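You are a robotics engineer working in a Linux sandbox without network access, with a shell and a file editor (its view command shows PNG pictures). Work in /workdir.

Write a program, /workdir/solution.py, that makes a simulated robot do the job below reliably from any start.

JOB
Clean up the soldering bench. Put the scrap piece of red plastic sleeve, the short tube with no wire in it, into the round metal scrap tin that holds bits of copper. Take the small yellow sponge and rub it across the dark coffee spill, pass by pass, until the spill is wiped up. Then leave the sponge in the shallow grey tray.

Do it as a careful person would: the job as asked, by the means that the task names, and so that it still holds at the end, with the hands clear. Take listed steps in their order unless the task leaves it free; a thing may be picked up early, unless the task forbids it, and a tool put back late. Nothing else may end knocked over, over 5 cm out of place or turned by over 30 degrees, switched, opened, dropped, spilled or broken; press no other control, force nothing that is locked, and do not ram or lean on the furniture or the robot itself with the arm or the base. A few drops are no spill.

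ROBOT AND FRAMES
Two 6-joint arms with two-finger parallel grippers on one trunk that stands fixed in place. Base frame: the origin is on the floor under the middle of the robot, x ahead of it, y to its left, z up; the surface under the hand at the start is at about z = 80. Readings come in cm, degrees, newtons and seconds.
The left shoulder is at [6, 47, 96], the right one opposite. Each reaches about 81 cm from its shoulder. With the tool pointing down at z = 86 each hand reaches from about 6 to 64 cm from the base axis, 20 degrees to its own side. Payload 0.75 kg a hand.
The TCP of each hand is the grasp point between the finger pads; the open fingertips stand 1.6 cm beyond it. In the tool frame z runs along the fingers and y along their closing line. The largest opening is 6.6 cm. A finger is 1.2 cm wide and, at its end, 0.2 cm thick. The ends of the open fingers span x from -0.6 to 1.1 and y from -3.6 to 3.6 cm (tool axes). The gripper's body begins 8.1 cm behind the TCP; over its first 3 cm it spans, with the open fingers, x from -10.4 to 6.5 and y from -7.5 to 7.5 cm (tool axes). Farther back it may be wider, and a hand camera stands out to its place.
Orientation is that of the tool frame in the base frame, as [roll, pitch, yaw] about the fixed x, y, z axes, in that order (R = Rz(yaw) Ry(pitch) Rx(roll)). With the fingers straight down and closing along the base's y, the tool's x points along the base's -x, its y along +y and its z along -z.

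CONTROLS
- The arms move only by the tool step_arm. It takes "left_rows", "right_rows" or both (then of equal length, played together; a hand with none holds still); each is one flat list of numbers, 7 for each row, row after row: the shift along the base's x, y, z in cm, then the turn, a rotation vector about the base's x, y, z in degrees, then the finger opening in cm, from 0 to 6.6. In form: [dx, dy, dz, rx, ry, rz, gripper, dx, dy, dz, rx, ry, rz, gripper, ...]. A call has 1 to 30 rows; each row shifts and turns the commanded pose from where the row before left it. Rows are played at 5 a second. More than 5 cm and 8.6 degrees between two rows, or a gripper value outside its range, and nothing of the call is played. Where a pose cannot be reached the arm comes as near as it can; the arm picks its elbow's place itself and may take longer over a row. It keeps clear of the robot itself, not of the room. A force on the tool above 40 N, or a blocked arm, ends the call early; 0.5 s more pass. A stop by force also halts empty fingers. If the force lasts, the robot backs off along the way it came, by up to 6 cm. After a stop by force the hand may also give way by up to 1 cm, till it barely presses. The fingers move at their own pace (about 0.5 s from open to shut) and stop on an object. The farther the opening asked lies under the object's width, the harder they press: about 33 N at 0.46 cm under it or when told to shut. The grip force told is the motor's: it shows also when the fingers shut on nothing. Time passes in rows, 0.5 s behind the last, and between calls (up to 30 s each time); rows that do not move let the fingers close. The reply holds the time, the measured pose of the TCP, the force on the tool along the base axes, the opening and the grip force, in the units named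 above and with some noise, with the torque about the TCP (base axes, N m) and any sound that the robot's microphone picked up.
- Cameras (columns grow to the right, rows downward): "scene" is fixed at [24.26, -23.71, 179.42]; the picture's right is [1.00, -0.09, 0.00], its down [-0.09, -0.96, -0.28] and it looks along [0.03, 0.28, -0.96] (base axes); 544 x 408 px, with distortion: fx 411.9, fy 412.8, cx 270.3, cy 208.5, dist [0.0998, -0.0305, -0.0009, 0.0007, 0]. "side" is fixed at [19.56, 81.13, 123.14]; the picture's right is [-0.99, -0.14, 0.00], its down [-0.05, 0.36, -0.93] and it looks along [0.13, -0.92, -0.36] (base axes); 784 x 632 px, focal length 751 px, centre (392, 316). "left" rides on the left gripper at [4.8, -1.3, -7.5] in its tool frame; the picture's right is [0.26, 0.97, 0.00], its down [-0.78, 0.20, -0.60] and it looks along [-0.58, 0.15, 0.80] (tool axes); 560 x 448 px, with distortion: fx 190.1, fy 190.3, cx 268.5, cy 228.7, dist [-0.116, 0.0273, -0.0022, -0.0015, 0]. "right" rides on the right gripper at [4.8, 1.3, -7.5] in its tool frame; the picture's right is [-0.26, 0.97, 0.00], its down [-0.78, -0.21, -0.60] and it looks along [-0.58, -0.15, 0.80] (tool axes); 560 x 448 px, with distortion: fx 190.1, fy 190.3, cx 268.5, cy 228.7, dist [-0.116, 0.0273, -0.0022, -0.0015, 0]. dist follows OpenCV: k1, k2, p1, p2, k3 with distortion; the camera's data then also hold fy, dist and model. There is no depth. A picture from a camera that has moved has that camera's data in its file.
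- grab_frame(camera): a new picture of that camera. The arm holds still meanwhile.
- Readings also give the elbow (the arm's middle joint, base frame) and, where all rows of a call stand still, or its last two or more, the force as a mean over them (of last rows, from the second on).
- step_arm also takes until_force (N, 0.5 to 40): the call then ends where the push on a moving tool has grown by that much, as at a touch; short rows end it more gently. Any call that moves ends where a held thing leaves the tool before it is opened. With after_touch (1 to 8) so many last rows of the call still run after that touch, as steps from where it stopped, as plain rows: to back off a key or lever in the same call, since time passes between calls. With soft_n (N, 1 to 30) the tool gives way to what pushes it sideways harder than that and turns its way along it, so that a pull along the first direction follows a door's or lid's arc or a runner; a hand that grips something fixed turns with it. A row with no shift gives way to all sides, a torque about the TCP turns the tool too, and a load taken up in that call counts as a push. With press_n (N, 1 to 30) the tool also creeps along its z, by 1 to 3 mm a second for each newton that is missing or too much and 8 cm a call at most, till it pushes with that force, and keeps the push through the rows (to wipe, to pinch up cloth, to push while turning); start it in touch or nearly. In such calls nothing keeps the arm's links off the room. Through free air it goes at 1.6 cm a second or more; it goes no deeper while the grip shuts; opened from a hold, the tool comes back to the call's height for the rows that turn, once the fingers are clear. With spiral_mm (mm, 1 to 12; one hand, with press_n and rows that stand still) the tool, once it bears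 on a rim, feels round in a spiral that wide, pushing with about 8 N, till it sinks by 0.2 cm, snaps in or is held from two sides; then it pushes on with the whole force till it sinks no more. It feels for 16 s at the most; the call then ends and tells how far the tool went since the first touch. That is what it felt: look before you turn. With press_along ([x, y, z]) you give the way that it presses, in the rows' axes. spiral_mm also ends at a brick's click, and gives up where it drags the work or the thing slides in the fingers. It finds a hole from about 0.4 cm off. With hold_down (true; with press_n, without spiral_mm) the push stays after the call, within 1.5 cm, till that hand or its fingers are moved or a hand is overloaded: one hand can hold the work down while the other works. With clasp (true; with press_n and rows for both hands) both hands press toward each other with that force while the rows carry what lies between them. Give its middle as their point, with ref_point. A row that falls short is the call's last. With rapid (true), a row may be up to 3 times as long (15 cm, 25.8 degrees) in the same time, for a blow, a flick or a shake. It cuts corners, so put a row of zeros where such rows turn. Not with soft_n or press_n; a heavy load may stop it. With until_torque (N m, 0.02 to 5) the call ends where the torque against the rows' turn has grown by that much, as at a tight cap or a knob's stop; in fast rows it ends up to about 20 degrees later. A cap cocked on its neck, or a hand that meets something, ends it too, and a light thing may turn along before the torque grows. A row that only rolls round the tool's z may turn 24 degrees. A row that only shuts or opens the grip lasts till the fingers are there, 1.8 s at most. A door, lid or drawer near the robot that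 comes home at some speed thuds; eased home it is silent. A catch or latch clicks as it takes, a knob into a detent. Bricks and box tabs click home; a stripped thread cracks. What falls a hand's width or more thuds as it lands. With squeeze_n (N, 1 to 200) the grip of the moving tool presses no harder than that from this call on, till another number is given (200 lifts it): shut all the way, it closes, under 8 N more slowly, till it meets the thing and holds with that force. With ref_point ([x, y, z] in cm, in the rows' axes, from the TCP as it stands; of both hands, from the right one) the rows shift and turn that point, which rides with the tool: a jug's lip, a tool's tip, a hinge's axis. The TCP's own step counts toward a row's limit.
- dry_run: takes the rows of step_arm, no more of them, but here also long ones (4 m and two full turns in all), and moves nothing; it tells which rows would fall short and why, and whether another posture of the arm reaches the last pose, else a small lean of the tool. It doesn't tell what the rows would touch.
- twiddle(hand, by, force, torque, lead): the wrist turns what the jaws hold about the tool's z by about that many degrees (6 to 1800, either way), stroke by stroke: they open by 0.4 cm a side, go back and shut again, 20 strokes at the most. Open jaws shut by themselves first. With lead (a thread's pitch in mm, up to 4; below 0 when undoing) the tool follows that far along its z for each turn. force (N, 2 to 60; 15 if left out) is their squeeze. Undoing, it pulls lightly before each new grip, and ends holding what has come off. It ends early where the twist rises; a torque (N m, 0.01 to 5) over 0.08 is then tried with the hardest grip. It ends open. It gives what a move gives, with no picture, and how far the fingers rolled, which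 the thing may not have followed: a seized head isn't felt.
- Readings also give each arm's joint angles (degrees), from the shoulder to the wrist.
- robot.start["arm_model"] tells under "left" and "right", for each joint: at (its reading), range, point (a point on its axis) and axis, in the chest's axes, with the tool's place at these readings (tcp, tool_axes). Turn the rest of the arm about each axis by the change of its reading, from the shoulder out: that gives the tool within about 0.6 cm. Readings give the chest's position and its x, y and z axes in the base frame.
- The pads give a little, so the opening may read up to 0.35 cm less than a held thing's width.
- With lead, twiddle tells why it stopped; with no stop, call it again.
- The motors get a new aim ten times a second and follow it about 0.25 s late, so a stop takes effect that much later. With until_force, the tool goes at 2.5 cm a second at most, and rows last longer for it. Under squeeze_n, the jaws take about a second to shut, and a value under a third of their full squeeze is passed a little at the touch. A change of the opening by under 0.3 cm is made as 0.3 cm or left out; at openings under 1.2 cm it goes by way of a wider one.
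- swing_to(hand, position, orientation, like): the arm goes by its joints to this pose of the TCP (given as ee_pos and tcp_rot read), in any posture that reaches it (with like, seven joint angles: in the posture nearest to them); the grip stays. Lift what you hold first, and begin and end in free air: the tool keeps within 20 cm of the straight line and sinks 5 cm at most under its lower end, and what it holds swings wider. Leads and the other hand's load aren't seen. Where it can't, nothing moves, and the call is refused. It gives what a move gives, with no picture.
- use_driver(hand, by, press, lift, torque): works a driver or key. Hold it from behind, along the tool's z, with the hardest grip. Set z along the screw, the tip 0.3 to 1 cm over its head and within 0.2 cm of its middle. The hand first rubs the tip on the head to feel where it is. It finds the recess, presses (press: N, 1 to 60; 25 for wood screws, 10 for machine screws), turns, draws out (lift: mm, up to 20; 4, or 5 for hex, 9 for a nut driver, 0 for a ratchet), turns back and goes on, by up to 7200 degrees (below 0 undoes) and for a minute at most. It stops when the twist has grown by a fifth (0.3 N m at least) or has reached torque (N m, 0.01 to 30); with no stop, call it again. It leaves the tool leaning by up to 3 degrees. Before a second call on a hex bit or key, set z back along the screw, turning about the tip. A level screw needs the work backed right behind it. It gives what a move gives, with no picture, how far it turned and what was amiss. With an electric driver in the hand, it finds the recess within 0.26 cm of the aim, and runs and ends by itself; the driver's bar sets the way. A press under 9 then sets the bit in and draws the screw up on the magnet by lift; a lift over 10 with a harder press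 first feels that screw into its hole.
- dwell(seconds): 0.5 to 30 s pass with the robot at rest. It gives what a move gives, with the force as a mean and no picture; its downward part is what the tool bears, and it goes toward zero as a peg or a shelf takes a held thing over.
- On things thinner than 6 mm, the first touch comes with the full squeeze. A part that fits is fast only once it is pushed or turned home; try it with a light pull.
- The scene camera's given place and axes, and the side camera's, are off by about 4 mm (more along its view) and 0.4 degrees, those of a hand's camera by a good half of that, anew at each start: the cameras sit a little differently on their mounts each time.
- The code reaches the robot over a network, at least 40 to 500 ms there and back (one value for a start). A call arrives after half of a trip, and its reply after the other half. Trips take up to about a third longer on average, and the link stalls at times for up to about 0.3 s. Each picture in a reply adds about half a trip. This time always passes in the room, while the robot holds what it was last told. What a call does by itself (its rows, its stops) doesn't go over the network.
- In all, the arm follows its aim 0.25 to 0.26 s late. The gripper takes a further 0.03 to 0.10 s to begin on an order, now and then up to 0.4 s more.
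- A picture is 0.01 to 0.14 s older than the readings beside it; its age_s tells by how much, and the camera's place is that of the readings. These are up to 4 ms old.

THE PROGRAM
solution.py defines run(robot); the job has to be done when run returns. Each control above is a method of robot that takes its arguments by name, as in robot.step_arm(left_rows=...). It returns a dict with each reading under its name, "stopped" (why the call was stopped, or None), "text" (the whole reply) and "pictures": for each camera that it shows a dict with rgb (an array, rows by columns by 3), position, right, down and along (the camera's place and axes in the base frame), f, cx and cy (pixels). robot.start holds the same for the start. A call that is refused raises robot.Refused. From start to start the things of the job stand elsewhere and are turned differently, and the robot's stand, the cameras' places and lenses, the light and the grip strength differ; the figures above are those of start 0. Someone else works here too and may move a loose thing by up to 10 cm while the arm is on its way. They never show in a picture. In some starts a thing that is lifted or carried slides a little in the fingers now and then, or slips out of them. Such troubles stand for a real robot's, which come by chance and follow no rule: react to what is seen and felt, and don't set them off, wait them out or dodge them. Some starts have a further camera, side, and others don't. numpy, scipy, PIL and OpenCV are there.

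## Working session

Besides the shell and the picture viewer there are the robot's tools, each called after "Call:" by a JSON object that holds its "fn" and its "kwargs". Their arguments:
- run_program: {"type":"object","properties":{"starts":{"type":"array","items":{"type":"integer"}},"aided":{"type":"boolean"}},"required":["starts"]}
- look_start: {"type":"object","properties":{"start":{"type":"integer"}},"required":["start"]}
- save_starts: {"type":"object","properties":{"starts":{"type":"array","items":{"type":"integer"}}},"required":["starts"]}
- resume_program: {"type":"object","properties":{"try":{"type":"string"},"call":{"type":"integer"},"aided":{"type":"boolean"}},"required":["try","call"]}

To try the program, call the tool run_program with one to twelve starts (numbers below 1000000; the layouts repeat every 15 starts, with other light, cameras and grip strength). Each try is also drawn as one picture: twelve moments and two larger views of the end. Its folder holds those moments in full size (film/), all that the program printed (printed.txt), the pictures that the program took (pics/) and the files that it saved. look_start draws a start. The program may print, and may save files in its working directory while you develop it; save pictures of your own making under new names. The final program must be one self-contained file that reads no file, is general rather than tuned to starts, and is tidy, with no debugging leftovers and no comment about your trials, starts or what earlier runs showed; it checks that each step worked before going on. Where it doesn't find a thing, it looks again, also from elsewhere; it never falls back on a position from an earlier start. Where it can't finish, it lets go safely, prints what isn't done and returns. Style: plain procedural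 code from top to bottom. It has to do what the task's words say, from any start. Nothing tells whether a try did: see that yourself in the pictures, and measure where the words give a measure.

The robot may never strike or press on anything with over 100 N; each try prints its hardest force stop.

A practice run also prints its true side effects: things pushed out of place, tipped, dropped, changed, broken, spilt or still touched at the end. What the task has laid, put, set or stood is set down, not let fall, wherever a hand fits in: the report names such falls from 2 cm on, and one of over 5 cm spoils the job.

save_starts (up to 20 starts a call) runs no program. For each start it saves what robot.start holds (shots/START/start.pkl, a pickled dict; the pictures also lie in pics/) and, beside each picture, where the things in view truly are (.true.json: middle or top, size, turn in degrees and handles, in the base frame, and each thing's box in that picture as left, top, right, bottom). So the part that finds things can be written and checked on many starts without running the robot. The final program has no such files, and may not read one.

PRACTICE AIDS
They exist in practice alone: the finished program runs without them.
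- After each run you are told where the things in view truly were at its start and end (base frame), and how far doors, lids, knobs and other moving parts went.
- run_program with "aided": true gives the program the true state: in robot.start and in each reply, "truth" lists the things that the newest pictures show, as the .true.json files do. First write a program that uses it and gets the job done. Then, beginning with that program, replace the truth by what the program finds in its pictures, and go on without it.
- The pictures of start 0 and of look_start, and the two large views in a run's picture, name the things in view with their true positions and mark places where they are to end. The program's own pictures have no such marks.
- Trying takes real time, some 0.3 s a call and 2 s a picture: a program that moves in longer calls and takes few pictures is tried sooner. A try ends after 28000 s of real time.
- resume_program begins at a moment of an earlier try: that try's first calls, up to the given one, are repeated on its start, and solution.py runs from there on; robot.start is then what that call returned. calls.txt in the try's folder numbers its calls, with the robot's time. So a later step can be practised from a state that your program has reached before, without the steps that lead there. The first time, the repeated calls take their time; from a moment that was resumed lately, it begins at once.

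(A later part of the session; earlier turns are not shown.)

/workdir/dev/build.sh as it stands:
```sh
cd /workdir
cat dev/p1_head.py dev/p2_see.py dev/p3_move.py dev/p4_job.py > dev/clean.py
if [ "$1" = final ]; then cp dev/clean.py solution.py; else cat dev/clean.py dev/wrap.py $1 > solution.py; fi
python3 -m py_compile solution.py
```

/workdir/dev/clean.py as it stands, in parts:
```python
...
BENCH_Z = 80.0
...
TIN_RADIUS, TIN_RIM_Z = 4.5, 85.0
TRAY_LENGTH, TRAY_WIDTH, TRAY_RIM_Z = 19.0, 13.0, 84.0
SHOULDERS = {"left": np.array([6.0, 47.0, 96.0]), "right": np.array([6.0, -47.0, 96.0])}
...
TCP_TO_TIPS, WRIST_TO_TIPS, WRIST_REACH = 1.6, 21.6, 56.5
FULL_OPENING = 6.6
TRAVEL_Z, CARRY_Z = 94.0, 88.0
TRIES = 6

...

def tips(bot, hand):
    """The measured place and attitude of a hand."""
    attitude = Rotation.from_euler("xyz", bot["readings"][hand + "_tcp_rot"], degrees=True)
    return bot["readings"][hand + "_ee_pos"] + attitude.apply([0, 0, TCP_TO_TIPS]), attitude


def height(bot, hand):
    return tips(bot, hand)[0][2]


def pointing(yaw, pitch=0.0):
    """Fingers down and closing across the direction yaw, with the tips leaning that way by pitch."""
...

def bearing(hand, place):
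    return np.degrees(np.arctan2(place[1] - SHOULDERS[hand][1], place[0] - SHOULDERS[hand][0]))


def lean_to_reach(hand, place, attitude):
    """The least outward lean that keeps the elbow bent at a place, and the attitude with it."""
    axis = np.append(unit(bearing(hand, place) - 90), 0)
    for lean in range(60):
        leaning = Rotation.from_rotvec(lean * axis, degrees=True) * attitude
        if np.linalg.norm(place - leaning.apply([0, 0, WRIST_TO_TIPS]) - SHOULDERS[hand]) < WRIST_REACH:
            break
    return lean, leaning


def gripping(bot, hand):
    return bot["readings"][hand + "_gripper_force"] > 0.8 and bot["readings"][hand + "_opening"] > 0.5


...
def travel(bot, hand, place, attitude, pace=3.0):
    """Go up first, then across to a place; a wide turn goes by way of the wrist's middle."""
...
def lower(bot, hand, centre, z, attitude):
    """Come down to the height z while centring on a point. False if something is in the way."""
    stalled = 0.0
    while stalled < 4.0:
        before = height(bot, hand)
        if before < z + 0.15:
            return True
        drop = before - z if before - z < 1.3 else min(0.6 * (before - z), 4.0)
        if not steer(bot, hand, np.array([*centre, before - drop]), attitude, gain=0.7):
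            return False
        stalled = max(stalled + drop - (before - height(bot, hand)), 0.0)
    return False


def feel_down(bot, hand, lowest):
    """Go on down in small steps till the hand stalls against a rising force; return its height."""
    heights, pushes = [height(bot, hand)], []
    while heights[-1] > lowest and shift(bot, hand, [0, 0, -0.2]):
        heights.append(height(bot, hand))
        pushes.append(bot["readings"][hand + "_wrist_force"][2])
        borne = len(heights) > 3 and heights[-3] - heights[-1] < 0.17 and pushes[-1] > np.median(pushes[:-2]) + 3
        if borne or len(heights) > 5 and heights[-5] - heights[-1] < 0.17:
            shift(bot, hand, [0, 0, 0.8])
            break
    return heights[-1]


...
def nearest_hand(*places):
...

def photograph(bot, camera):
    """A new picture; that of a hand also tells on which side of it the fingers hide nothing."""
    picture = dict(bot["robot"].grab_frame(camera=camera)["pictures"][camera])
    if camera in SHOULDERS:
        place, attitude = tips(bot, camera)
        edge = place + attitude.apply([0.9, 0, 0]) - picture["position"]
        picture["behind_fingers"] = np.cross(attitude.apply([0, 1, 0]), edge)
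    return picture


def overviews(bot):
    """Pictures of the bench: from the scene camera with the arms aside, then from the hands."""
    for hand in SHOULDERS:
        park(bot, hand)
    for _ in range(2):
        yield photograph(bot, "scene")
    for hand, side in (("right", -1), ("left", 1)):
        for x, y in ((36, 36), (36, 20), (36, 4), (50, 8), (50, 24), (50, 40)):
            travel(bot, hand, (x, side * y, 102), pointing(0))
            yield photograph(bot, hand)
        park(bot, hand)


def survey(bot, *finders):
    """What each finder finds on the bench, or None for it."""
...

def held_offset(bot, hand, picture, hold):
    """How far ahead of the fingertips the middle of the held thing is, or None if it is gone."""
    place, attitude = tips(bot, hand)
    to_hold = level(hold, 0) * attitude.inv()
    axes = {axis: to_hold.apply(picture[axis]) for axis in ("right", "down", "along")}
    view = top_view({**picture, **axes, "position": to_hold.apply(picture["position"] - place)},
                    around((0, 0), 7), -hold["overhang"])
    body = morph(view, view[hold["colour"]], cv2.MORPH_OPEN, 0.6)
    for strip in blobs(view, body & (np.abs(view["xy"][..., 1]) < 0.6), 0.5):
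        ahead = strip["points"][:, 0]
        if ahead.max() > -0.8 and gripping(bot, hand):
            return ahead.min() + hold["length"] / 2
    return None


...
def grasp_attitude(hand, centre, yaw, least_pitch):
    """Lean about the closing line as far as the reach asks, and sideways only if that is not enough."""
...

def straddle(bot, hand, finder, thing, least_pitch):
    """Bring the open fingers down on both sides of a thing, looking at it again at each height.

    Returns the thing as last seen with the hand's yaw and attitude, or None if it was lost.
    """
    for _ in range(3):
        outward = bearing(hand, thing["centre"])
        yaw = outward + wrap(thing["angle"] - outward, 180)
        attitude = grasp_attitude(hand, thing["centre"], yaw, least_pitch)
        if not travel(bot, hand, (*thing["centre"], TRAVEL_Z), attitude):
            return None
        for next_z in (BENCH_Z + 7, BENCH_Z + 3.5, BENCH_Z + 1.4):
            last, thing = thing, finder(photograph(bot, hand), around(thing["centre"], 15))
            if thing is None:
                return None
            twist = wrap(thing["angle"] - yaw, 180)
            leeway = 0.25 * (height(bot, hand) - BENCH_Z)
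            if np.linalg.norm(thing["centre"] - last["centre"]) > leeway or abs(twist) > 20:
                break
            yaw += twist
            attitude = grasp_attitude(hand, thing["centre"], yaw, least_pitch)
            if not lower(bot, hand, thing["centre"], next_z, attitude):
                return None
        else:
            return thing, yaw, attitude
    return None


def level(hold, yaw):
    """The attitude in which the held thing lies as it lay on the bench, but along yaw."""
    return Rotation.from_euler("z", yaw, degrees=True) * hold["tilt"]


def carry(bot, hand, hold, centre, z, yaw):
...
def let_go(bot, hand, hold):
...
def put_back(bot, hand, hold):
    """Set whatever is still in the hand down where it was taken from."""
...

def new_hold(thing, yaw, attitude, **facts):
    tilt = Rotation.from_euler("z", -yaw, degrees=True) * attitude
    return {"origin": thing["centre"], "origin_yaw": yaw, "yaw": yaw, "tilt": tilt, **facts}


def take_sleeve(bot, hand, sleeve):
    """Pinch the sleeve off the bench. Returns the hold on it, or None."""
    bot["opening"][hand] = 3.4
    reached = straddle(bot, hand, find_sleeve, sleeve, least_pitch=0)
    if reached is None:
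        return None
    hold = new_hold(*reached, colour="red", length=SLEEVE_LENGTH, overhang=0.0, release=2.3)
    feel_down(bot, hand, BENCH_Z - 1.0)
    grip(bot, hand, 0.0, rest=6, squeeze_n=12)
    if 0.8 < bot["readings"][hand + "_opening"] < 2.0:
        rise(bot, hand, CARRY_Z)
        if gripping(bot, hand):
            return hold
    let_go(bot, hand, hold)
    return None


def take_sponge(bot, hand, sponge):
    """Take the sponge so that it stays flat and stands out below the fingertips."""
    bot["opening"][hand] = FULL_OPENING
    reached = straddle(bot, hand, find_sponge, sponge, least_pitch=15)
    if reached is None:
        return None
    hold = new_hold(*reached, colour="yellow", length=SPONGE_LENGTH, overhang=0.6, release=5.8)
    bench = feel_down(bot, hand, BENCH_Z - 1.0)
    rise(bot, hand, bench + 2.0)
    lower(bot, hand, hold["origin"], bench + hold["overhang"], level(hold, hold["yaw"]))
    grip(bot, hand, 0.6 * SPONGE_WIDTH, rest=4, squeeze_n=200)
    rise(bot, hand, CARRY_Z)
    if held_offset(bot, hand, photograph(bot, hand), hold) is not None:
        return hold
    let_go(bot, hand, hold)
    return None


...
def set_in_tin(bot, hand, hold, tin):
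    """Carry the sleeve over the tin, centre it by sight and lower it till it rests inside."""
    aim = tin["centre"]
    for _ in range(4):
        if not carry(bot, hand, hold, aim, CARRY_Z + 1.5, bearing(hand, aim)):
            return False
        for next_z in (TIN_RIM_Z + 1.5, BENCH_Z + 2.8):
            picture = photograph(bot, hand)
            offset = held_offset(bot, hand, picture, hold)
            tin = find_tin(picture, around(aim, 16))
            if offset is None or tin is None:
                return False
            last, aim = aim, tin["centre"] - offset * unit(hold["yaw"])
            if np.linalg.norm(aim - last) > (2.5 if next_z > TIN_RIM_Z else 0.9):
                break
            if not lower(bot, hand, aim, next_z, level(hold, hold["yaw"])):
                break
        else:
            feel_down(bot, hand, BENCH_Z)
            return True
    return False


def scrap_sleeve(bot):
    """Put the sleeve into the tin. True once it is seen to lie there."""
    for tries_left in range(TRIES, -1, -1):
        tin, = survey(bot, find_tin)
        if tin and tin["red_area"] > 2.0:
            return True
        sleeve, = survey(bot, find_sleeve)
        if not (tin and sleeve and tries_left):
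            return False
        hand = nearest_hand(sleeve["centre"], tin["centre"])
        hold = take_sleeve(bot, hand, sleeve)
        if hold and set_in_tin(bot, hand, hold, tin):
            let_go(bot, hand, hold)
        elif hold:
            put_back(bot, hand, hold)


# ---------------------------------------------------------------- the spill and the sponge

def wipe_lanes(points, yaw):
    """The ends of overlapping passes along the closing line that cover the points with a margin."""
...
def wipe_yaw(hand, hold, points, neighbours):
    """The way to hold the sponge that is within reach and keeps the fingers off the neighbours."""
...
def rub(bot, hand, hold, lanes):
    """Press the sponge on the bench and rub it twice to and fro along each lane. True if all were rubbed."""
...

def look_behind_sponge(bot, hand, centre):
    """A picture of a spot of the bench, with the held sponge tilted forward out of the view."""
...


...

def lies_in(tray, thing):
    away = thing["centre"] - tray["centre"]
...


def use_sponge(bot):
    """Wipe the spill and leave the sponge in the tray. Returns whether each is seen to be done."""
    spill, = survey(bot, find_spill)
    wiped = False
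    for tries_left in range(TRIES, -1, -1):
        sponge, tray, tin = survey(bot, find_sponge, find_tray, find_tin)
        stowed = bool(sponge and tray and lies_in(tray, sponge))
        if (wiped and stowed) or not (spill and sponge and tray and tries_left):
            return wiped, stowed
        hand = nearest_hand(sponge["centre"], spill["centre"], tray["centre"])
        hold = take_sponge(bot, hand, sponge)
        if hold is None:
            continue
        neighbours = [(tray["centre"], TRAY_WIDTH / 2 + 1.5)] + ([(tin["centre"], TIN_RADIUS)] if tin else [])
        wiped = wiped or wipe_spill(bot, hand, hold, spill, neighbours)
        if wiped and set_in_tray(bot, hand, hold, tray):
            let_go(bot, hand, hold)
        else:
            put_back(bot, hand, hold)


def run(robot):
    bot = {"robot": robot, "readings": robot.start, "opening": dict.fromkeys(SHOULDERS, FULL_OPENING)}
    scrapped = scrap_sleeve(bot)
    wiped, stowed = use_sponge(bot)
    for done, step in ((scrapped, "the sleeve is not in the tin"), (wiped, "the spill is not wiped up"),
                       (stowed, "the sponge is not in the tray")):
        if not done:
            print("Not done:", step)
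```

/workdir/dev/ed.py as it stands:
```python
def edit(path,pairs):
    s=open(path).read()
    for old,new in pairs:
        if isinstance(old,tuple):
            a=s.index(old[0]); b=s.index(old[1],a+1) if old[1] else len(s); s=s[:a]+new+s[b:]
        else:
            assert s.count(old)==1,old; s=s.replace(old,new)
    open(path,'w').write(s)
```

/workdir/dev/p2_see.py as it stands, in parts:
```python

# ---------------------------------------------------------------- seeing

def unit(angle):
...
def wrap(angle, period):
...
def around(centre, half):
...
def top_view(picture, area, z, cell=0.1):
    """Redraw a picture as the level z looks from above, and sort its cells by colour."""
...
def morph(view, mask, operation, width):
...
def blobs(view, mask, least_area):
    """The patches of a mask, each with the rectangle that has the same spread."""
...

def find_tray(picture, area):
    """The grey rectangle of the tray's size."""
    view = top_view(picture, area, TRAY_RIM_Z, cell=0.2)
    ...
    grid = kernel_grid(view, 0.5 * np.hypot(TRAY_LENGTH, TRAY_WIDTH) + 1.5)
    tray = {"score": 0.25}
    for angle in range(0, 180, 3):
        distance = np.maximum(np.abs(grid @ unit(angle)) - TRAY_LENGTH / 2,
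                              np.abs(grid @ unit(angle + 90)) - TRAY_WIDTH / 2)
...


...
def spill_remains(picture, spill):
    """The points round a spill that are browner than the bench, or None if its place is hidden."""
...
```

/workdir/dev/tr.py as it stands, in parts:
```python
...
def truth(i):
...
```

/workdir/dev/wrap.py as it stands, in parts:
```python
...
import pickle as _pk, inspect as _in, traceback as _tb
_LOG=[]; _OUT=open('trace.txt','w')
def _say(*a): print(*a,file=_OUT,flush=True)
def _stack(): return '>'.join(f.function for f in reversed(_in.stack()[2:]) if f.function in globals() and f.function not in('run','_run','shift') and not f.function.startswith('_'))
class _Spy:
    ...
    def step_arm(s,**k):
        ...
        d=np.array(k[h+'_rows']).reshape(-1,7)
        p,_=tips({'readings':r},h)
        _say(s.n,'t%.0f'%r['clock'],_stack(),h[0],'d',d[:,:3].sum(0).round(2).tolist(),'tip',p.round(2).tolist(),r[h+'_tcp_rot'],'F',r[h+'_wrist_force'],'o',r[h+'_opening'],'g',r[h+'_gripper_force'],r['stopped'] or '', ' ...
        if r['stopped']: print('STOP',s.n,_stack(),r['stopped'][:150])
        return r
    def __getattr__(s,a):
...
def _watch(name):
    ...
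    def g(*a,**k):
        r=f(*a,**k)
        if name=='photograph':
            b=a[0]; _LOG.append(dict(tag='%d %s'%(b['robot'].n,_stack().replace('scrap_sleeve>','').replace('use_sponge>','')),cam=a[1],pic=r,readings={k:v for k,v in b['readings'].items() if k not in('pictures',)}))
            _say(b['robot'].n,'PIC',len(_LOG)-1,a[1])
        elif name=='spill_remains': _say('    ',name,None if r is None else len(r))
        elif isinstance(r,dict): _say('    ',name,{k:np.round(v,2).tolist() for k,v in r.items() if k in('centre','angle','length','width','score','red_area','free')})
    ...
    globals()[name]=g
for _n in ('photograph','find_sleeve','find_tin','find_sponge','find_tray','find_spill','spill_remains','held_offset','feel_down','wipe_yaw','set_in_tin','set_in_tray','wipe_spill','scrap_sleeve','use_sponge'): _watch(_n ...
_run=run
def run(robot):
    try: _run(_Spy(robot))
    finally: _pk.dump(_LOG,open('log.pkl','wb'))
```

```bash
cd /workdir; python3 - <<'EOF'
import sys; sys.path.insert(0,'dev')
from ed import edit
edit('dev/p1_head.py',[('TRAVEL_Z, CARRY_Z = 94.0, 88.0\nTRIES = 6','TRAVEL_Z, CARRY_Z = 95.0, 88.0\nTRIES, RUBBING_ROUNDS = 6, 7')])
edit('dev/p2_see.py',[
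('''def find_tray(picture, area):
    """The grey rectangle of the tray's size."""''','''def find_tray(picture, area, angles=range(0, 180, 3)):
    """The grey rectangle of the tray's size, lying along one of the angles."""'''),
('    for angle in range(0, 180, 3):\n','    for angle in angles:\n'),
('tray = {"score": 0.25}','tray = {"score": 0.22}')])
edit('dev/p3_move.py',[
(('def tips(','def height('),'''def about_z(angle):
    return Rotation.from_euler("z", angle, degrees=True)


def bearing(hand, place):
    return np.degrees(np.arctan2(place[1] - SHOULDERS[hand][1], place[0] - SHOULDERS[hand][0]))


def arm_swing(bot, hand):
    return about_z(bearing(hand, bot["readings"][hand + "_ee_pos"]))


def misreading(bot, hand):
    """The turn from a hand's attitude as it is read to its true one, which swings round with the arm."""
    return Rotation.from_rotvec(arm_swing(bot, hand).apply(bot["tilt_error"][hand]))


def learn_tilt(bot, hand, drift):
    """Correct the hand's attitude by how far a resting thing seems to drift for each cm of height."""
    bot["tilt_error"][hand] += arm_swing(bot, hand).inv().apply([-drift[1], drift[0], 0])


def tips(bot, hand):
    """The measured place and attitude of a hand."""
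    attitude = misreading(bot, hand) * Rotation.from_euler("xyz", bot["readings"][hand + "_tcp_rot"], degrees=True)
    return bot["readings"][hand + "_ee_pos"] + attitude.apply([0, 0, TCP_TO_TIPS]), attitude


'''),
('''def bearing(hand, place):
    return np.degrees(np.arctan2(place[1] - SHOULDERS[hand][1], place[0] - SHOULDERS[hand][0]))


def lean_to_reach''','def lean_to_reach'),
('    while stalled < 4.0:\n','    while stalled < 4.0 and upward_force(bot, hand) < 25:\n'),
('        pushes.append(bot["readings"][hand + "_wrist_force"][2])\n','        pushes.append(upward_force(bot, hand))\n'),
('def gripping(','''def upward_force(bot, hand):
    return bot["readings"][hand + "_wrist_force"][2]


def gripping('''),
(('def photograph(','def overviews('),'''def turned(picture, turn, pivot):
    """A picture with its camera turned about a point."""
    axes = {axis: turn.apply(picture[axis]) for axis in ("right", "down", "along")}
    return {**picture, **axes, "position": pivot + turn.apply(np.subtract(picture["position"], pivot))}


def photograph(bot, camera):
    """A new picture; that of a hand also tells on which side of it the fingers hide nothing."""
    picture = bot["robot"].grab_frame(camera=camera)["pictures"][camera]
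    if camera in SHOULDERS:
        picture = turned(picture, misreading(bot, camera), bot["readings"][camera + "_ee_pos"])
        place, attitude = tips(bot, camera)
        edge = place + attitude.apply([0.9, 0, 0]) - picture["position"]
        picture["behind_fingers"] = np.cross(attitude.apply([0, 1, 0]), edge)
    return picture


'''),
(('def held_offset(',None),'''def held_offset(bot, hand, picture, hold):
    """How far ahead of the fingertips the middle of the held thing is, or None if it is gone."""
    place, attitude = tips(bot, hand)
    view = top_view(turned(picture, level(hold, 0) * attitude.inv(), place), around(place, 7),
                    place[2] - hold["overhang"])
    body = morph(view, view[hold["colour"]], cv2.MORPH_OPEN, 0.6)
    for strip in blobs(view, body & (np.abs(view["xy"][..., 1] - place[1]) < 0.6), 0.5):
        ahead = strip["points"][:, 0] - place[0]
        if ahead.max() > -0.8 and gripping(bot, hand):
            return ahead.min() + hold["length"] / 2
    return None
'''),
])
edit('dev/p4_job.py',[
(('def straddle(','def level('),'''def straddle(bot, hand, finder, thing, least_pitch):
    """Bring the open fingers down on both sides of a thing, looking at it again at each height.

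    Returns the thing as last seen with the hand's yaw and attitude, or None if it was lost.
    """
    for _ in range(3):
        outward = bearing(hand, thing["centre"])
        yaw = outward + wrap(thing["angle"] - outward, 180)
        attitude = grasp_attitude(hand, thing["centre"], yaw, least_pitch)
        if not travel(bot, hand, (*thing["centre"], TRAVEL_Z), attitude):
            return None
        top = height(bot, hand)
        for look, (leeway, clearance) in enumerate(((4.0, 6.5), (2.3, 3.4), (1.0, 1.4))):
            last, thing = thing, finder(photograph(bot, hand), around(thing["centre"], 15))
            if thing is None:
                return None
            twist = wrap(thing["angle"] - yaw, 180)
            if np.linalg.norm(thing["centre"] - last["centre"]) > leeway or abs(twist) > 20:
                break
            if look == 1:
                drift = (last["centre"] - thing["centre"]) / (top - height(bot, hand))
                thing["centre"] = thing["centre"] - drift * (height(bot, hand) - BENCH_Z)
                learn_tilt(bot, hand, drift)
            yaw += twist
            attitude = grasp_attitude(hand, thing["centre"], yaw, least_pitch)
            if not lower(bot, hand, thing["centre"], BENCH_Z + clearance, attitude):
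                return None
        else:
            return thing, yaw, attitude
    return None


'''),
('Rotation.from_euler("z", yaw, degrees=True) * hold["tilt"]','about_z(yaw) * hold["tilt"]'),
(('def new_hold(','def take_sleeve('),'''def new_hold(thing, yaw, attitude, **facts):
    return {"origin": thing["centre"], "origin_yaw": yaw, "yaw": yaw, "tilt": about_z(-yaw) * attitude, **facts}


'''),
('overhang=0.6, release=5.8','overhang=0.55, release=5.8'),
('''            if offset is None or tin is None:
                return False
            last, aim = aim, tin''','''            if offset is None or abs(offset) > 1.8 or tin is None:
                return False
            last, aim = aim, tin'''),
(('def look_behind_sponge(','def lies_in('),'''def look_at_spill(bot, hand, spill):
    """Hold the sponge beside the spill and look. Returns the picture and what is left of the spill."""
    outward = bearing(hand, spill["centre"])
    beside = unit(outward + (90 if hand == "left" else -90))
    for back, aside, clearance in ((2.8, 12.4, 15), (5.0, 15.0, 21), (0.0, -18.0, 16)):
        spot = spill["centre"] - back * unit(outward) + aside * beside
        travel(bot, hand, (*spot, BENCH_Z + clearance), pointing(outward, 15), pace=2.0)
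        picture = photograph(bot, hand)
        remains = spill_remains(picture, spill)
        if remains is not None:
            break
    return picture, remains


def wipe_spill(bot, hand, hold, spill, neighbours):
    """Look and rub in turn; a bench that looks clean gets one more round against a thin film.

    False if the sponge has to be taken anew.
    """
    for rounds_left_in_this_grip in (3, 2, 1, 0):
        picture, remains = look_at_spill(bot, hand, spill)
        offset = held_offset(bot, hand, picture, hold)
        clean = remains is not None and len(remains) < 10
        spill["wiped"] = clean and spill["polished"]
        if spill["wiped"] or spill["rounds"] == RUBBING_ROUNDS:
            return offset is not None
        if offset is None or not (clean or rounds_left_in_this_grip):
            return False
        points = spill["points"] if remains is None else np.vstack([spill["points"], remains])
        hold["yaw"] = wipe_yaw(hand, hold, points, neighbours)
        rubbed = rub(bot, hand, hold, wipe_lanes(points - offset * unit(hold["yaw"]), hold["yaw"]))
        spill["polished"] = clean and rubbed
        spill["rounds"] += 1
    return False


def set_in_tray(bot, hand, hold, tray):
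    """Carry the sponge over the tray, centre it by sight and lower it till it rests there."""
    for _ in range(3):
        last = tray["centre"]
        if not carry(bot, hand, hold, last, TRAY_RIM_Z + 11, bearing(hand, last)):
            return False
        picture = photograph(bot, hand)
        offset = held_offset(bot, hand, picture, hold)
        tray = find_tray(picture, around(last, 24), tray["angle"] + np.arange(-18, 19, 3))
        if offset is None or tray is None:
            return False
        if np.linalg.norm(tray["centre"] - last) < 3.0:
            aim = tray["centre"] - offset * unit(hold["yaw"])
            if not lower(bot, hand, aim, TRAY_RIM_Z - 0.3, level(hold, hold["yaw"])):
                return False
            if feel_down(bot, hand, BENCH_Z + 1.0) > BENCH_Z + 1.0:
                return True
    return False


'''),
(('def use_sponge(',None),'''def use_sponge(bot):
    """Wipe the spill and leave the sponge in the tray. Returns whether each is seen to be done."""
    spill, sponge, tray, tin = survey(bot, find_spill, find_sponge, find_tray, find_tin)
    if spill is None:
        return False, False
    spill.update(rounds=0, polished=False, wiped=False)
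    for _ in range(TRIES):
        if not (sponge and tray):
            break
        hand = nearest_hand(sponge["centre"], spill["centre"], tray["centre"])
        neighbours = [(tray["centre"], TRAY_WIDTH / 2 + 1.5)] + ([(tin["centre"], TIN_RADIUS)] if tin else [])
        hold = take_sponge(bot, hand, sponge)
        if hold and (spill["wiped"] or wipe_spill(bot, hand, hold, spill, neighbours)) \\
                and set_in_tray(bot, hand, hold, tray):
            let_go(bot, hand, hold)
        elif hold:
            put_back(bot, hand, hold)
        sponge, tray = survey(bot, find_sponge, find_tray)
        if sponge and tray and lies_in(tray, sponge):
            return spill["wiped"], True
    return spill["wiped"], False


def run(robot):
    bot = {"robot": robot, "readings": robot.start, "opening": dict.fromkeys(SHOULDERS, FULL_OPENING),
           "tilt_error": {hand: np.zeros(3) for hand in SHOULDERS}}
    scrapped = scrap_sleeve(bot)
    wiped, stowed = use_sponge(bot)
    for done, step in ((scrapped, "the sleeve is not in the tin"), (wiped, "the spill is not wiped up"),
                       (stowed, "the sponge is not in the tray")):
        if not done:
            print("Not done:", step)
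'''),
(('def scrap_sleeve(','# ------'),'''def scrap_sleeve(bot):
    """Put the sleeve into the tin. True once it is seen to lie there."""
    sleeve, tin = survey(bot, find_sleeve, find_tin)
    for _ in range(TRIES):
        if not (sleeve and tin):
            break
        hand = nearest_hand(sleeve["centre"], tin["centre"])
        hold = take_sleeve(bot, hand, sleeve)
        if hold and set_in_tin(bot, hand, hold, tin):
            let_go(bot, hand, hold)
        elif hold:
            put_back(bot, hand, hold)
        tin, = survey(bot, find_tin)
        if tin and tin["red_area"] > 2.0:
            return True
        sleeve, = survey(bot, find_sleeve)
    return False


'''),
])
edit('dev/wrap.py',[
("p,_=tips({'readings':r},h)","p=np.array(r[h+'_ee_pos'])+Rotation.from_euler('xyz',r[h+'_tcp_rot'],degrees=True).apply([0,0,1.6])"),
("        if r['stopped']: print('STOP',s.n,_stack(),r['stopped'][:150])\n",
"        if r['stopped'] and not ('left the tool' in r['stopped'] and r[h+'_gripper_force']>0.8 and 'sponge' in _stack()): print('STOP',s.n,_stack()[-40:],r['stopped'][:70])\n        if r['clock']>_LIMIT: raise _Late()\n"),
("_LOG=[];","class _Late(Exception): pass\n_LIMIT=480\n_LOG=[];"),
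("    try: _run(_Spy(robot))\n","    try: _run(_Spy(robot))\n    except _Late: print('DEV TIME LIMIT')\n"),
("readings={k:v for k,v in b['readings'].items() if k not in('pictures',)}))","tilt={k:v.copy() for k,v in b['tilt_error'].items()},readings={k:v for k,v in b['readings'].items() if k not in('pictures',)}))"),
("        elif name=='spill_remains'","        elif name=='learn_tilt': _say('    ',name,np.degrees(a[0]['tilt_error'][a[1]]).round(1))\n        elif name=='spill_remains'"),
("('photograph',","('photograph','learn_tilt','rub',"),
("_LOG=[];","import time as _tm\n_LOG=[];") if 0 else ("_run=run\n","_run=run\n"),
])
EOF
bash dev/build.sh; python3 -m pyflakes dev/clean.py 2>&1 | head; awk 'length>120' dev/clean.py; wc -l dev/clean.py
```

```text
python3.13: No module named pyflakes
697 dev/clean.py
```

```bash
cd /workdir; cat > dev/mock.py <<'EOF'
"""Offline stand-in: only for catching coding and logic errors."""
import sys,os,numpy as np,cv2; sys.path.insert(0,'/workdir/dev')
from scipy.spatial.transform import Rotation as R
from mont import load as ls
from tr import truth
U=lambda a:np.array([np.cos(np.radians(a)),np.sin(np.radians(a))])
class Mock:
    class Refused(Exception): pass
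    def __init__(s,i,ev=(),err=(6,-4,3)):
        s.s=ls(i); T={t['name']:t for t in truth(i)}; s.ev=list(ev); s.t=0; s.n=0
        g=lambda n,z,a=None:dict(c=np.array([*T[n]['centre'][:2],z]),a=T[n].get('yaw',a))
        s.o=dict(sleeve=g('insulating sleeve',80.7),tin=g('scrap tin',80),sponge=g('tip sponge',80.9,-78),tray=g('cooling tray',82))
        s.sp=s.o['sponge']['c'][:2]+(-18,-15); X=np.stack(np.meshgrid(*[np.arange(-6,6,.1)]*2,indexing='ij'),-1); s.X=X+s.sp
        s.wet=(np.hypot(X[...,0]/3.2,X[...,1]/4.1)<1)*1.0
        s.E=R.from_rotvec(err,degrees=True)
        s.h={h:dict(p=np.array(s.s[h+'_ee_pos']),r=R.from_euler('xyz',s.s[h+'_tcp_rot'],degrees=True),o=6.6,held=None,f=0,dz=0) for h in('left','right')}
        s.mount={}
        for h,a in s.h.items():
            p=s.s['pictures'][h]; s.mount[h]={k:a['r'].inv().apply(np.array(p[k])-(a['p'] if k=='position' else 0)) for k in('position','right','down','along')}
        s.start=s.read(); s.rays={}
    def read(s,stop=None):
        r=dict(clock=s.t,stopped=stop,text='')
        for h,a in s.h.items():
            w={'sleeve':1.3,'sponge':a['o'],None:a['o']}[a['held']]
            r.update({h+'_ee_pos':(a['p']+[0,0,a['dz']]).round(2).tolist(),h+'_tcp_rot':a['r'].as_euler('xyz',degrees=True).round(1).tolist(),h+'_opening':w,h+'_wrist_force':[0,0,round(5+20*a['dz'],1)],h+'_gripper_force':10 if a['o']==0 else 2.5 if a['held'] else 0.1})
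        return r
    def floor(s,xy):
        t=s.o['tray']; d=xy-t['c'][:2]
        if abs(d@U(t['a']))<9.5 and abs(d@U(t['a']+90))<6.5: return 82.1
        return 81.4 if np.linalg.norm(xy-s.o['tin']['c'][:2])<4.5 else 80.0
    def step_arm(s,squeeze_n=None,**k):
        (name,rows),=k.items(); h=name[:-5]; a=s.h[h]; rows=np.reshape(rows,(-1,7)); s.t+=0.8
        assert len(rows)<=30 and np.isfinite(rows).all()
        for row in rows:
            assert np.linalg.norm(row[:3])<=5 and np.linalg.norm(row[3:6])<=8.6 and 0<=row[6]<=6.6
            s.t+=.2; a['p']=a['p']+row[:3]; a['r']=R.from_rotvec(row[3:6],degrees=True)*a['r']; true=s.E*a['r']
            tip=a['p']+true.apply([0,0,1.6]); a['dz']=max(s.floor(tip[:2])+(0.2 if a['held'] else 0)-tip[2],0); tip[2]+=a['dz']
            yaw=np.degrees(np.arctan2(*true.apply([0,1,0])[1::-1]))-90
            for n,w in(('sleeve',1.3),('sponge',4.3)):
                o=s.o[n]; d=o['c']-tip
                if a['o']>w>row[6] and abs(d[:2]@U(yaw+90))<(a['o']-w)/2 and abs(d[:2]@U(yaw))<2.5 and d[2]>-.3:
                    a['held']=n; a['rel']=(d[:2]@U(yaw),d[2]); print('   grasp',n,'aside %.2f ahead %.2f'%(d[:2]@U(yaw+90),d[:2]@U(yaw)),'true rpy',true.as_euler('xyz',degrees=True).round(1))
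            lost=a['held'] and any(e[0]=='slip' and e[1]==a['held'] and s.t>e[2] and tip[2]>84 and not s.ev.remove(e) for e in s.ev[:])
            if a['held']:
                o=s.o[a['held']]; o['c']=np.array([*(tip[:2]+a['rel'][0]*U(yaw)),tip[2]+a['rel'][1]]); o['a']=yaw
                if a['held']=='sponge' and tip[2]<80.8:
                    d=s.X-o['c'][:2]; s.wet[(abs(d@U(yaw))<2.8)&(abs(d@U(yaw+90))<1.5)]*=0.75
                if lost or row[6]>{'sleeve':1.3,'sponge':4.3}[a['held']]:
                    z=s.floor(o['c'][:2])+(0.7 if a['held']=='sleeve' else .9); print('   SLIP' if lost else '   release',a['held'],o['c'].round(1),'falls %.1f'%(o['c'][2]-z),'t%.0f'%s.t); o['c'][2]=z; a['held']=None
            a['o']=row[6]
            for e in s.ev[:]:
                if e[0]=='move' and np.linalg.norm(tip-s.o[e[1]]['c'])<e[2]: s.o[e[1]]['c'][:2]+=e[3]; s.ev.remove(e); print('   MOVED',e[1],'t%.0f'%s.t)
            if lost: return s.read('stopped in row 1 (hand): the held thing left the tool')
        return s.read()
    def grab_frame(s,camera):
        p=dict(s.s['pictures'][camera]); s.t+=.5; q=p
        if camera in s.h:
            a=s.h[camera]; P=a['p']+[0,0,a['dz']]; q={}
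            for k,v in s.mount[camera].items(): p[k]=(a['r'].apply(v)+(P if k=='position' else 0)).tolist(); q[k]=(s.E*a['r']).apply(v)+(P if k=='position' else 0)
        H,W=p['rgb'].shape[:2]
        if camera not in s.rays:
            uv=np.stack(np.meshgrid(np.arange(W),np.arange(H)),-1).reshape(-1,1,2).astype(float)
            n=cv2.undistortPointsIter(uv,np.array([[p['f'],0,p['cx']],[0,p['fy'],p['cy']],[0,0,1]]),np.array(p['dist'],float),None,None,(3,30,1e-6)).reshape(H,W,2); s.rays[camera]=np.dstack([n,np.ones((H,W))]).astype(np.float32)
        d=s.rays[camera]@np.array([q['right'],q['down'],q['along']],np.float32); d=d[...,:2]/np.maximum(-d[...,2:],1e-3); c=np.array(q['position'],np.float32)
        im=np.zeros((H,W,3),np.float32)+(55,92,70); xy=c[:2]+d*(c[2]-80); m=(xy-s.X[0,0])/.1
        al=cv2.remap(s.wet.astype(np.float32),m[...,1].astype(np.float32),m[...,0].astype(np.float32),1)[...,None]; im=im*(1-al)+al*(25,14,6)
        L=[]; box=lambda l,w:(lambda u,v:(abs(u)<l)&(abs(v)<w))
        for n,o in s.o.items():
            z=o['c'][2]
            L+={'sleeve':[(z+e,o,box(3,np.sqrt(.49-e*e)),(150,18,15)) for e in(-.5,0,.5)],'sponge':[(z+e,o,box(2.85,2.15),(200,170,50)) for e in(-.9,0,.9)],
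                'tin':[(80.1,o,lambda u,v:np.hypot(u,v)<4,(50,50,52)),(81,o,box(2,.8),(130,55,15))]+[(zz,o,lambda u,v,r=4+(zz-80)/10:abs(np.hypot(u,v)-r+.5)<.5,(120,120,125)) for zz in(81,82,83,84,85)],
                'tray':[(82,o,box(9,6),(140,140,144))]+[(zz,o,lambda u,v:box(9.5,6.5)(u,v)&~box(8.3,5.3)(u,v),(170,170,174)) for zz in(83,84)]}[n]
        for z,o,f,col in sorted(L,key=lambda l:l[0]):
            if z<c[2]: r=c[:2]+d*np.float32(c[2]-z)-o['c'][:2].astype(np.float32); im[f(r@U(o['a']).astype(np.float32),r@U(o['a']+90).astype(np.float32))]=col
        p['rgb']=np.clip(im+np.random.randn(H,W,1)*2,0,255).astype(np.uint8)
        return dict(pictures={camera:p},clock=s.t,stopped=None)
CASES={'plain':(4,[]),'moves':(12,[('move','sleeve',9,(5,-6)),('move','tin',12,(-3,-7)),('move','sponge',9,(6,6)),('move','tray',13,(3,8))]),
 'slips':(1,[('slip','sleeve',30),('slip','sponge',170),('slip','sponge',330)]),'late':(7,[('move','tray',7,(0,9)),('move','tin',7,(0,-9))])}
if __name__=='__main__':
    os.makedirs('/tmp/mk_'+sys.argv[1],exist_ok=True); os.chdir('/tmp/mk_'+sys.argv[1]); cv2.setNumThreads(1)
    G={}; exec(open('/workdir/solution.py').read(),G); G['_LIMIT']=3000
    m=Mock(*CASES[sys.argv[1]]); G['run'](m)
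    print(sys.argv[1],'end t%.0f'%m.t,{k:v['c'].round(1).tolist() for k,v in m.o.items()},'wet max %.3f'%m.wet.max())
EOF
(python3 dev/mock.py plain > /tmp/a.txt 2>&1; python3 dev/mock.py slips >> /tmp/a.txt 2>&1) & (python3 dev/mock.py moves > /tmp/b.txt 2>&1; python3 dev/mock.py late >> /tmp/b.txt 2>&1); wait; cat /tmp/a.txt /tmp/b.txt; grep -hE "learn_tilt|spill_rem|find_tray|held_off" /tmp/mk_plain/trace.txt | tr -s ' ' | cut -c1-70 | tr '\n' ';'
```

```text
   grasp sleeve aside 0.04 ahead -0.11 true rpy [179.9  -0.2 157.8]
   release sleeve [ 26.5 -28.7  82.3] falls 0.2 t58
   grasp sponge aside -0.07 ahead -0.05 true rpy [180.   14.9 101.9]
   release sponge [33.2 22.8 83. ] falls 0.0 t301
plain end t307 {'sleeve': [26.5, -28.7, 82.1], 'tin': [26.5, -28.6, 80.0], 'sponge': [33.2, 22.8, 83.0], 'tray': [33.0, 23.0, 82.0]} wet max 0.000
   grasp sleeve aside 0.06 ahead 0.03 true rpy [ 179.4    0.9 -113.9]
   SLIP sleeve [ 31.3 -15.5  84.7] falls 4.0 t36
STOP 27 scrap_sleeve>take_sleeve>rise>steer stopped in row 1 (hand): the held thing left the tool
   grasp sleeve aside 0.02 ahead -0.11 true rpy [ 179.9   -0.2 -113.8]
   release sleeve [ 31.6 -26.   82.3] falls 0.2 t94
   grasp sponge aside -0.07 ahead -0.04 true rpy [180.   15.  101.8]
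   SLIP sponge [31.9  3.1 84.8] falls 3.9 t217
STOP 147 pe_spill>look_at_spill>travel>rise>steer stopped in row 1 (hand): the held thing left the tool
   grasp sponge aside -0.08 ahead -0.03 true rpy [-179.6   14.8  130.5]
   SLIP sponge [32.5  2.7 84.8] falls 3.9 t363
STOP 236 pe_spill>look_at_spill>travel>rise>steer stopped in row 1 (hand): the held thing left the tool
   grasp sponge aside -0.04 ahead -0.03 true rpy [180.   15.  129.9]
   release sponge [38.2 28.2 83.1] falls 0.1 t452
slips end t458 {'sleeve': [31.6, -26.0, 82.1], 'tin': [31.7, -25.9, 80.0], 'sponge': [38.2, 28.2, 83.0], 'tray': [38.0, 28.0, 82.0]} wet max 0.000
   MOVED sleeve t18
   grasp sleeve aside -0.01 ahead -0.02 true rpy [-179.8    0.5  -58.1]
   MOVED tin t53
   release sleeve [ 24.5 -19.6  82.3] falls 0.2 t73
   MOVED sponge t87
   grasp sponge aside -0.06 ahead -0.05 true rpy [179.7  15.  101.9]
   MOVED tray t295
   release sponge [38.2 36.  83.1] falls 0.1 t339
moves end t345 {'sleeve': [24.5, -19.6, 82.1], 'tin': [24.7, -19.5, 80.0], 'sponge': [38.2, 36.0, 83.0], 'tray': [36.0, 36.0, 82.0]} wet max 0.001
   grasp sleeve aside -0.01 ahead 0.03 true rpy [-179.9    1.2  -50. ]
   MOVED tin t48
   release sleeve [ 32.8 -41.8  82.3] falls 0.2 t69
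   grasp sponge aside -0.07 ahead -0.04 true rpy [180.   14.9 102.2]
   MOVED tray t283
   release sponge [40.2 37.  83.1] falls 0.1 t325
late end t331 {'sleeve': [32.8, -41.8, 82.1], 'tin': [32.7, -41.5, 80.0], 'sponge': [40.2, 37.0, 83.0], 'tray': [38.0, 37.0, 82.0]} wet max 0.000
 learn_tilt [ 0.7 -7.1 0. ]; held_offset -0.09999999999994458; held_offset -0.09999999999994458; find_tray {'centre': [32.8, 22.8], 'angle': 0, 'score': 0.79000002145; learn_tilt [ 7.1 -0. 0. ]; held_offset -0.04999999999994165; spill_remains 4342; held_offset 0.050000000000059774; spill_remains 0; held_offset -0.04999999999994165; spill_remains 0; held_offset -0.04999999999994165; held_offset -0.04999999999994165; find_tray {'centre': [33.2, 22.8], 'angle': -3, 'score': 0.5}; find_tray {'centre': [32.8, 22.8], 'angle': 0, 'score': 0.79000002145;
```

```bash
cd /workdir; python3 - <<'EOF'
import sys; sys.path.insert(0,'dev')
from ed import edit
edit('dev/p4_job.py',[('''        last = tray["centre"]
        if not carry(bot, hand, hold, last, TRAY_RIM_Z + 11, bearing(hand, last)):''','''        last, outward = tray["centre"], bearing(hand, tray["centre"])
        if not carry(bot, hand, hold, last - 3.5 * unit(outward), TRAY_RIM_Z + 11, outward):''')])
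EOF
cat > dev/extra.py <<'EOF'
_feel=feel_down
def feel_down(bot,hand,lowest):
    if 'set_in_tray' in _stack(): photograph(bot,hand)
    return _feel(bot,hand,lowest)
EOF
bash dev/build.sh; (python3 dev/mock.py moves > /tmp/a.txt 2>&1 &  python3 dev/mock.py late > /tmp/b.txt 2>&1; wait); tail -qn 2 /tmp/a.txt /tmp/b.txt
```

```text
   release sponge [35.8 35.8 83.1] falls 0.1 t340
moves end t346 {'sleeve': [24.5, -19.6, 82.1], 'tin': [24.7, -19.5, 80.0], 'sponge': [35.8, 35.8, 83.0], 'tray': [36.0, 36.0, 82.0]} wet max 0.001
   release sponge [37.5 37.  83.1] falls 0.1 t326
late end t331 {'sleeve': [32.8, -41.8, 82.1], 'tin': [32.7, -41.5, 80.0], 'sponge': [37.5, 37.0, 83.0], 'tray': [38.0, 37.0, 82.0]} wet max 0.000
```

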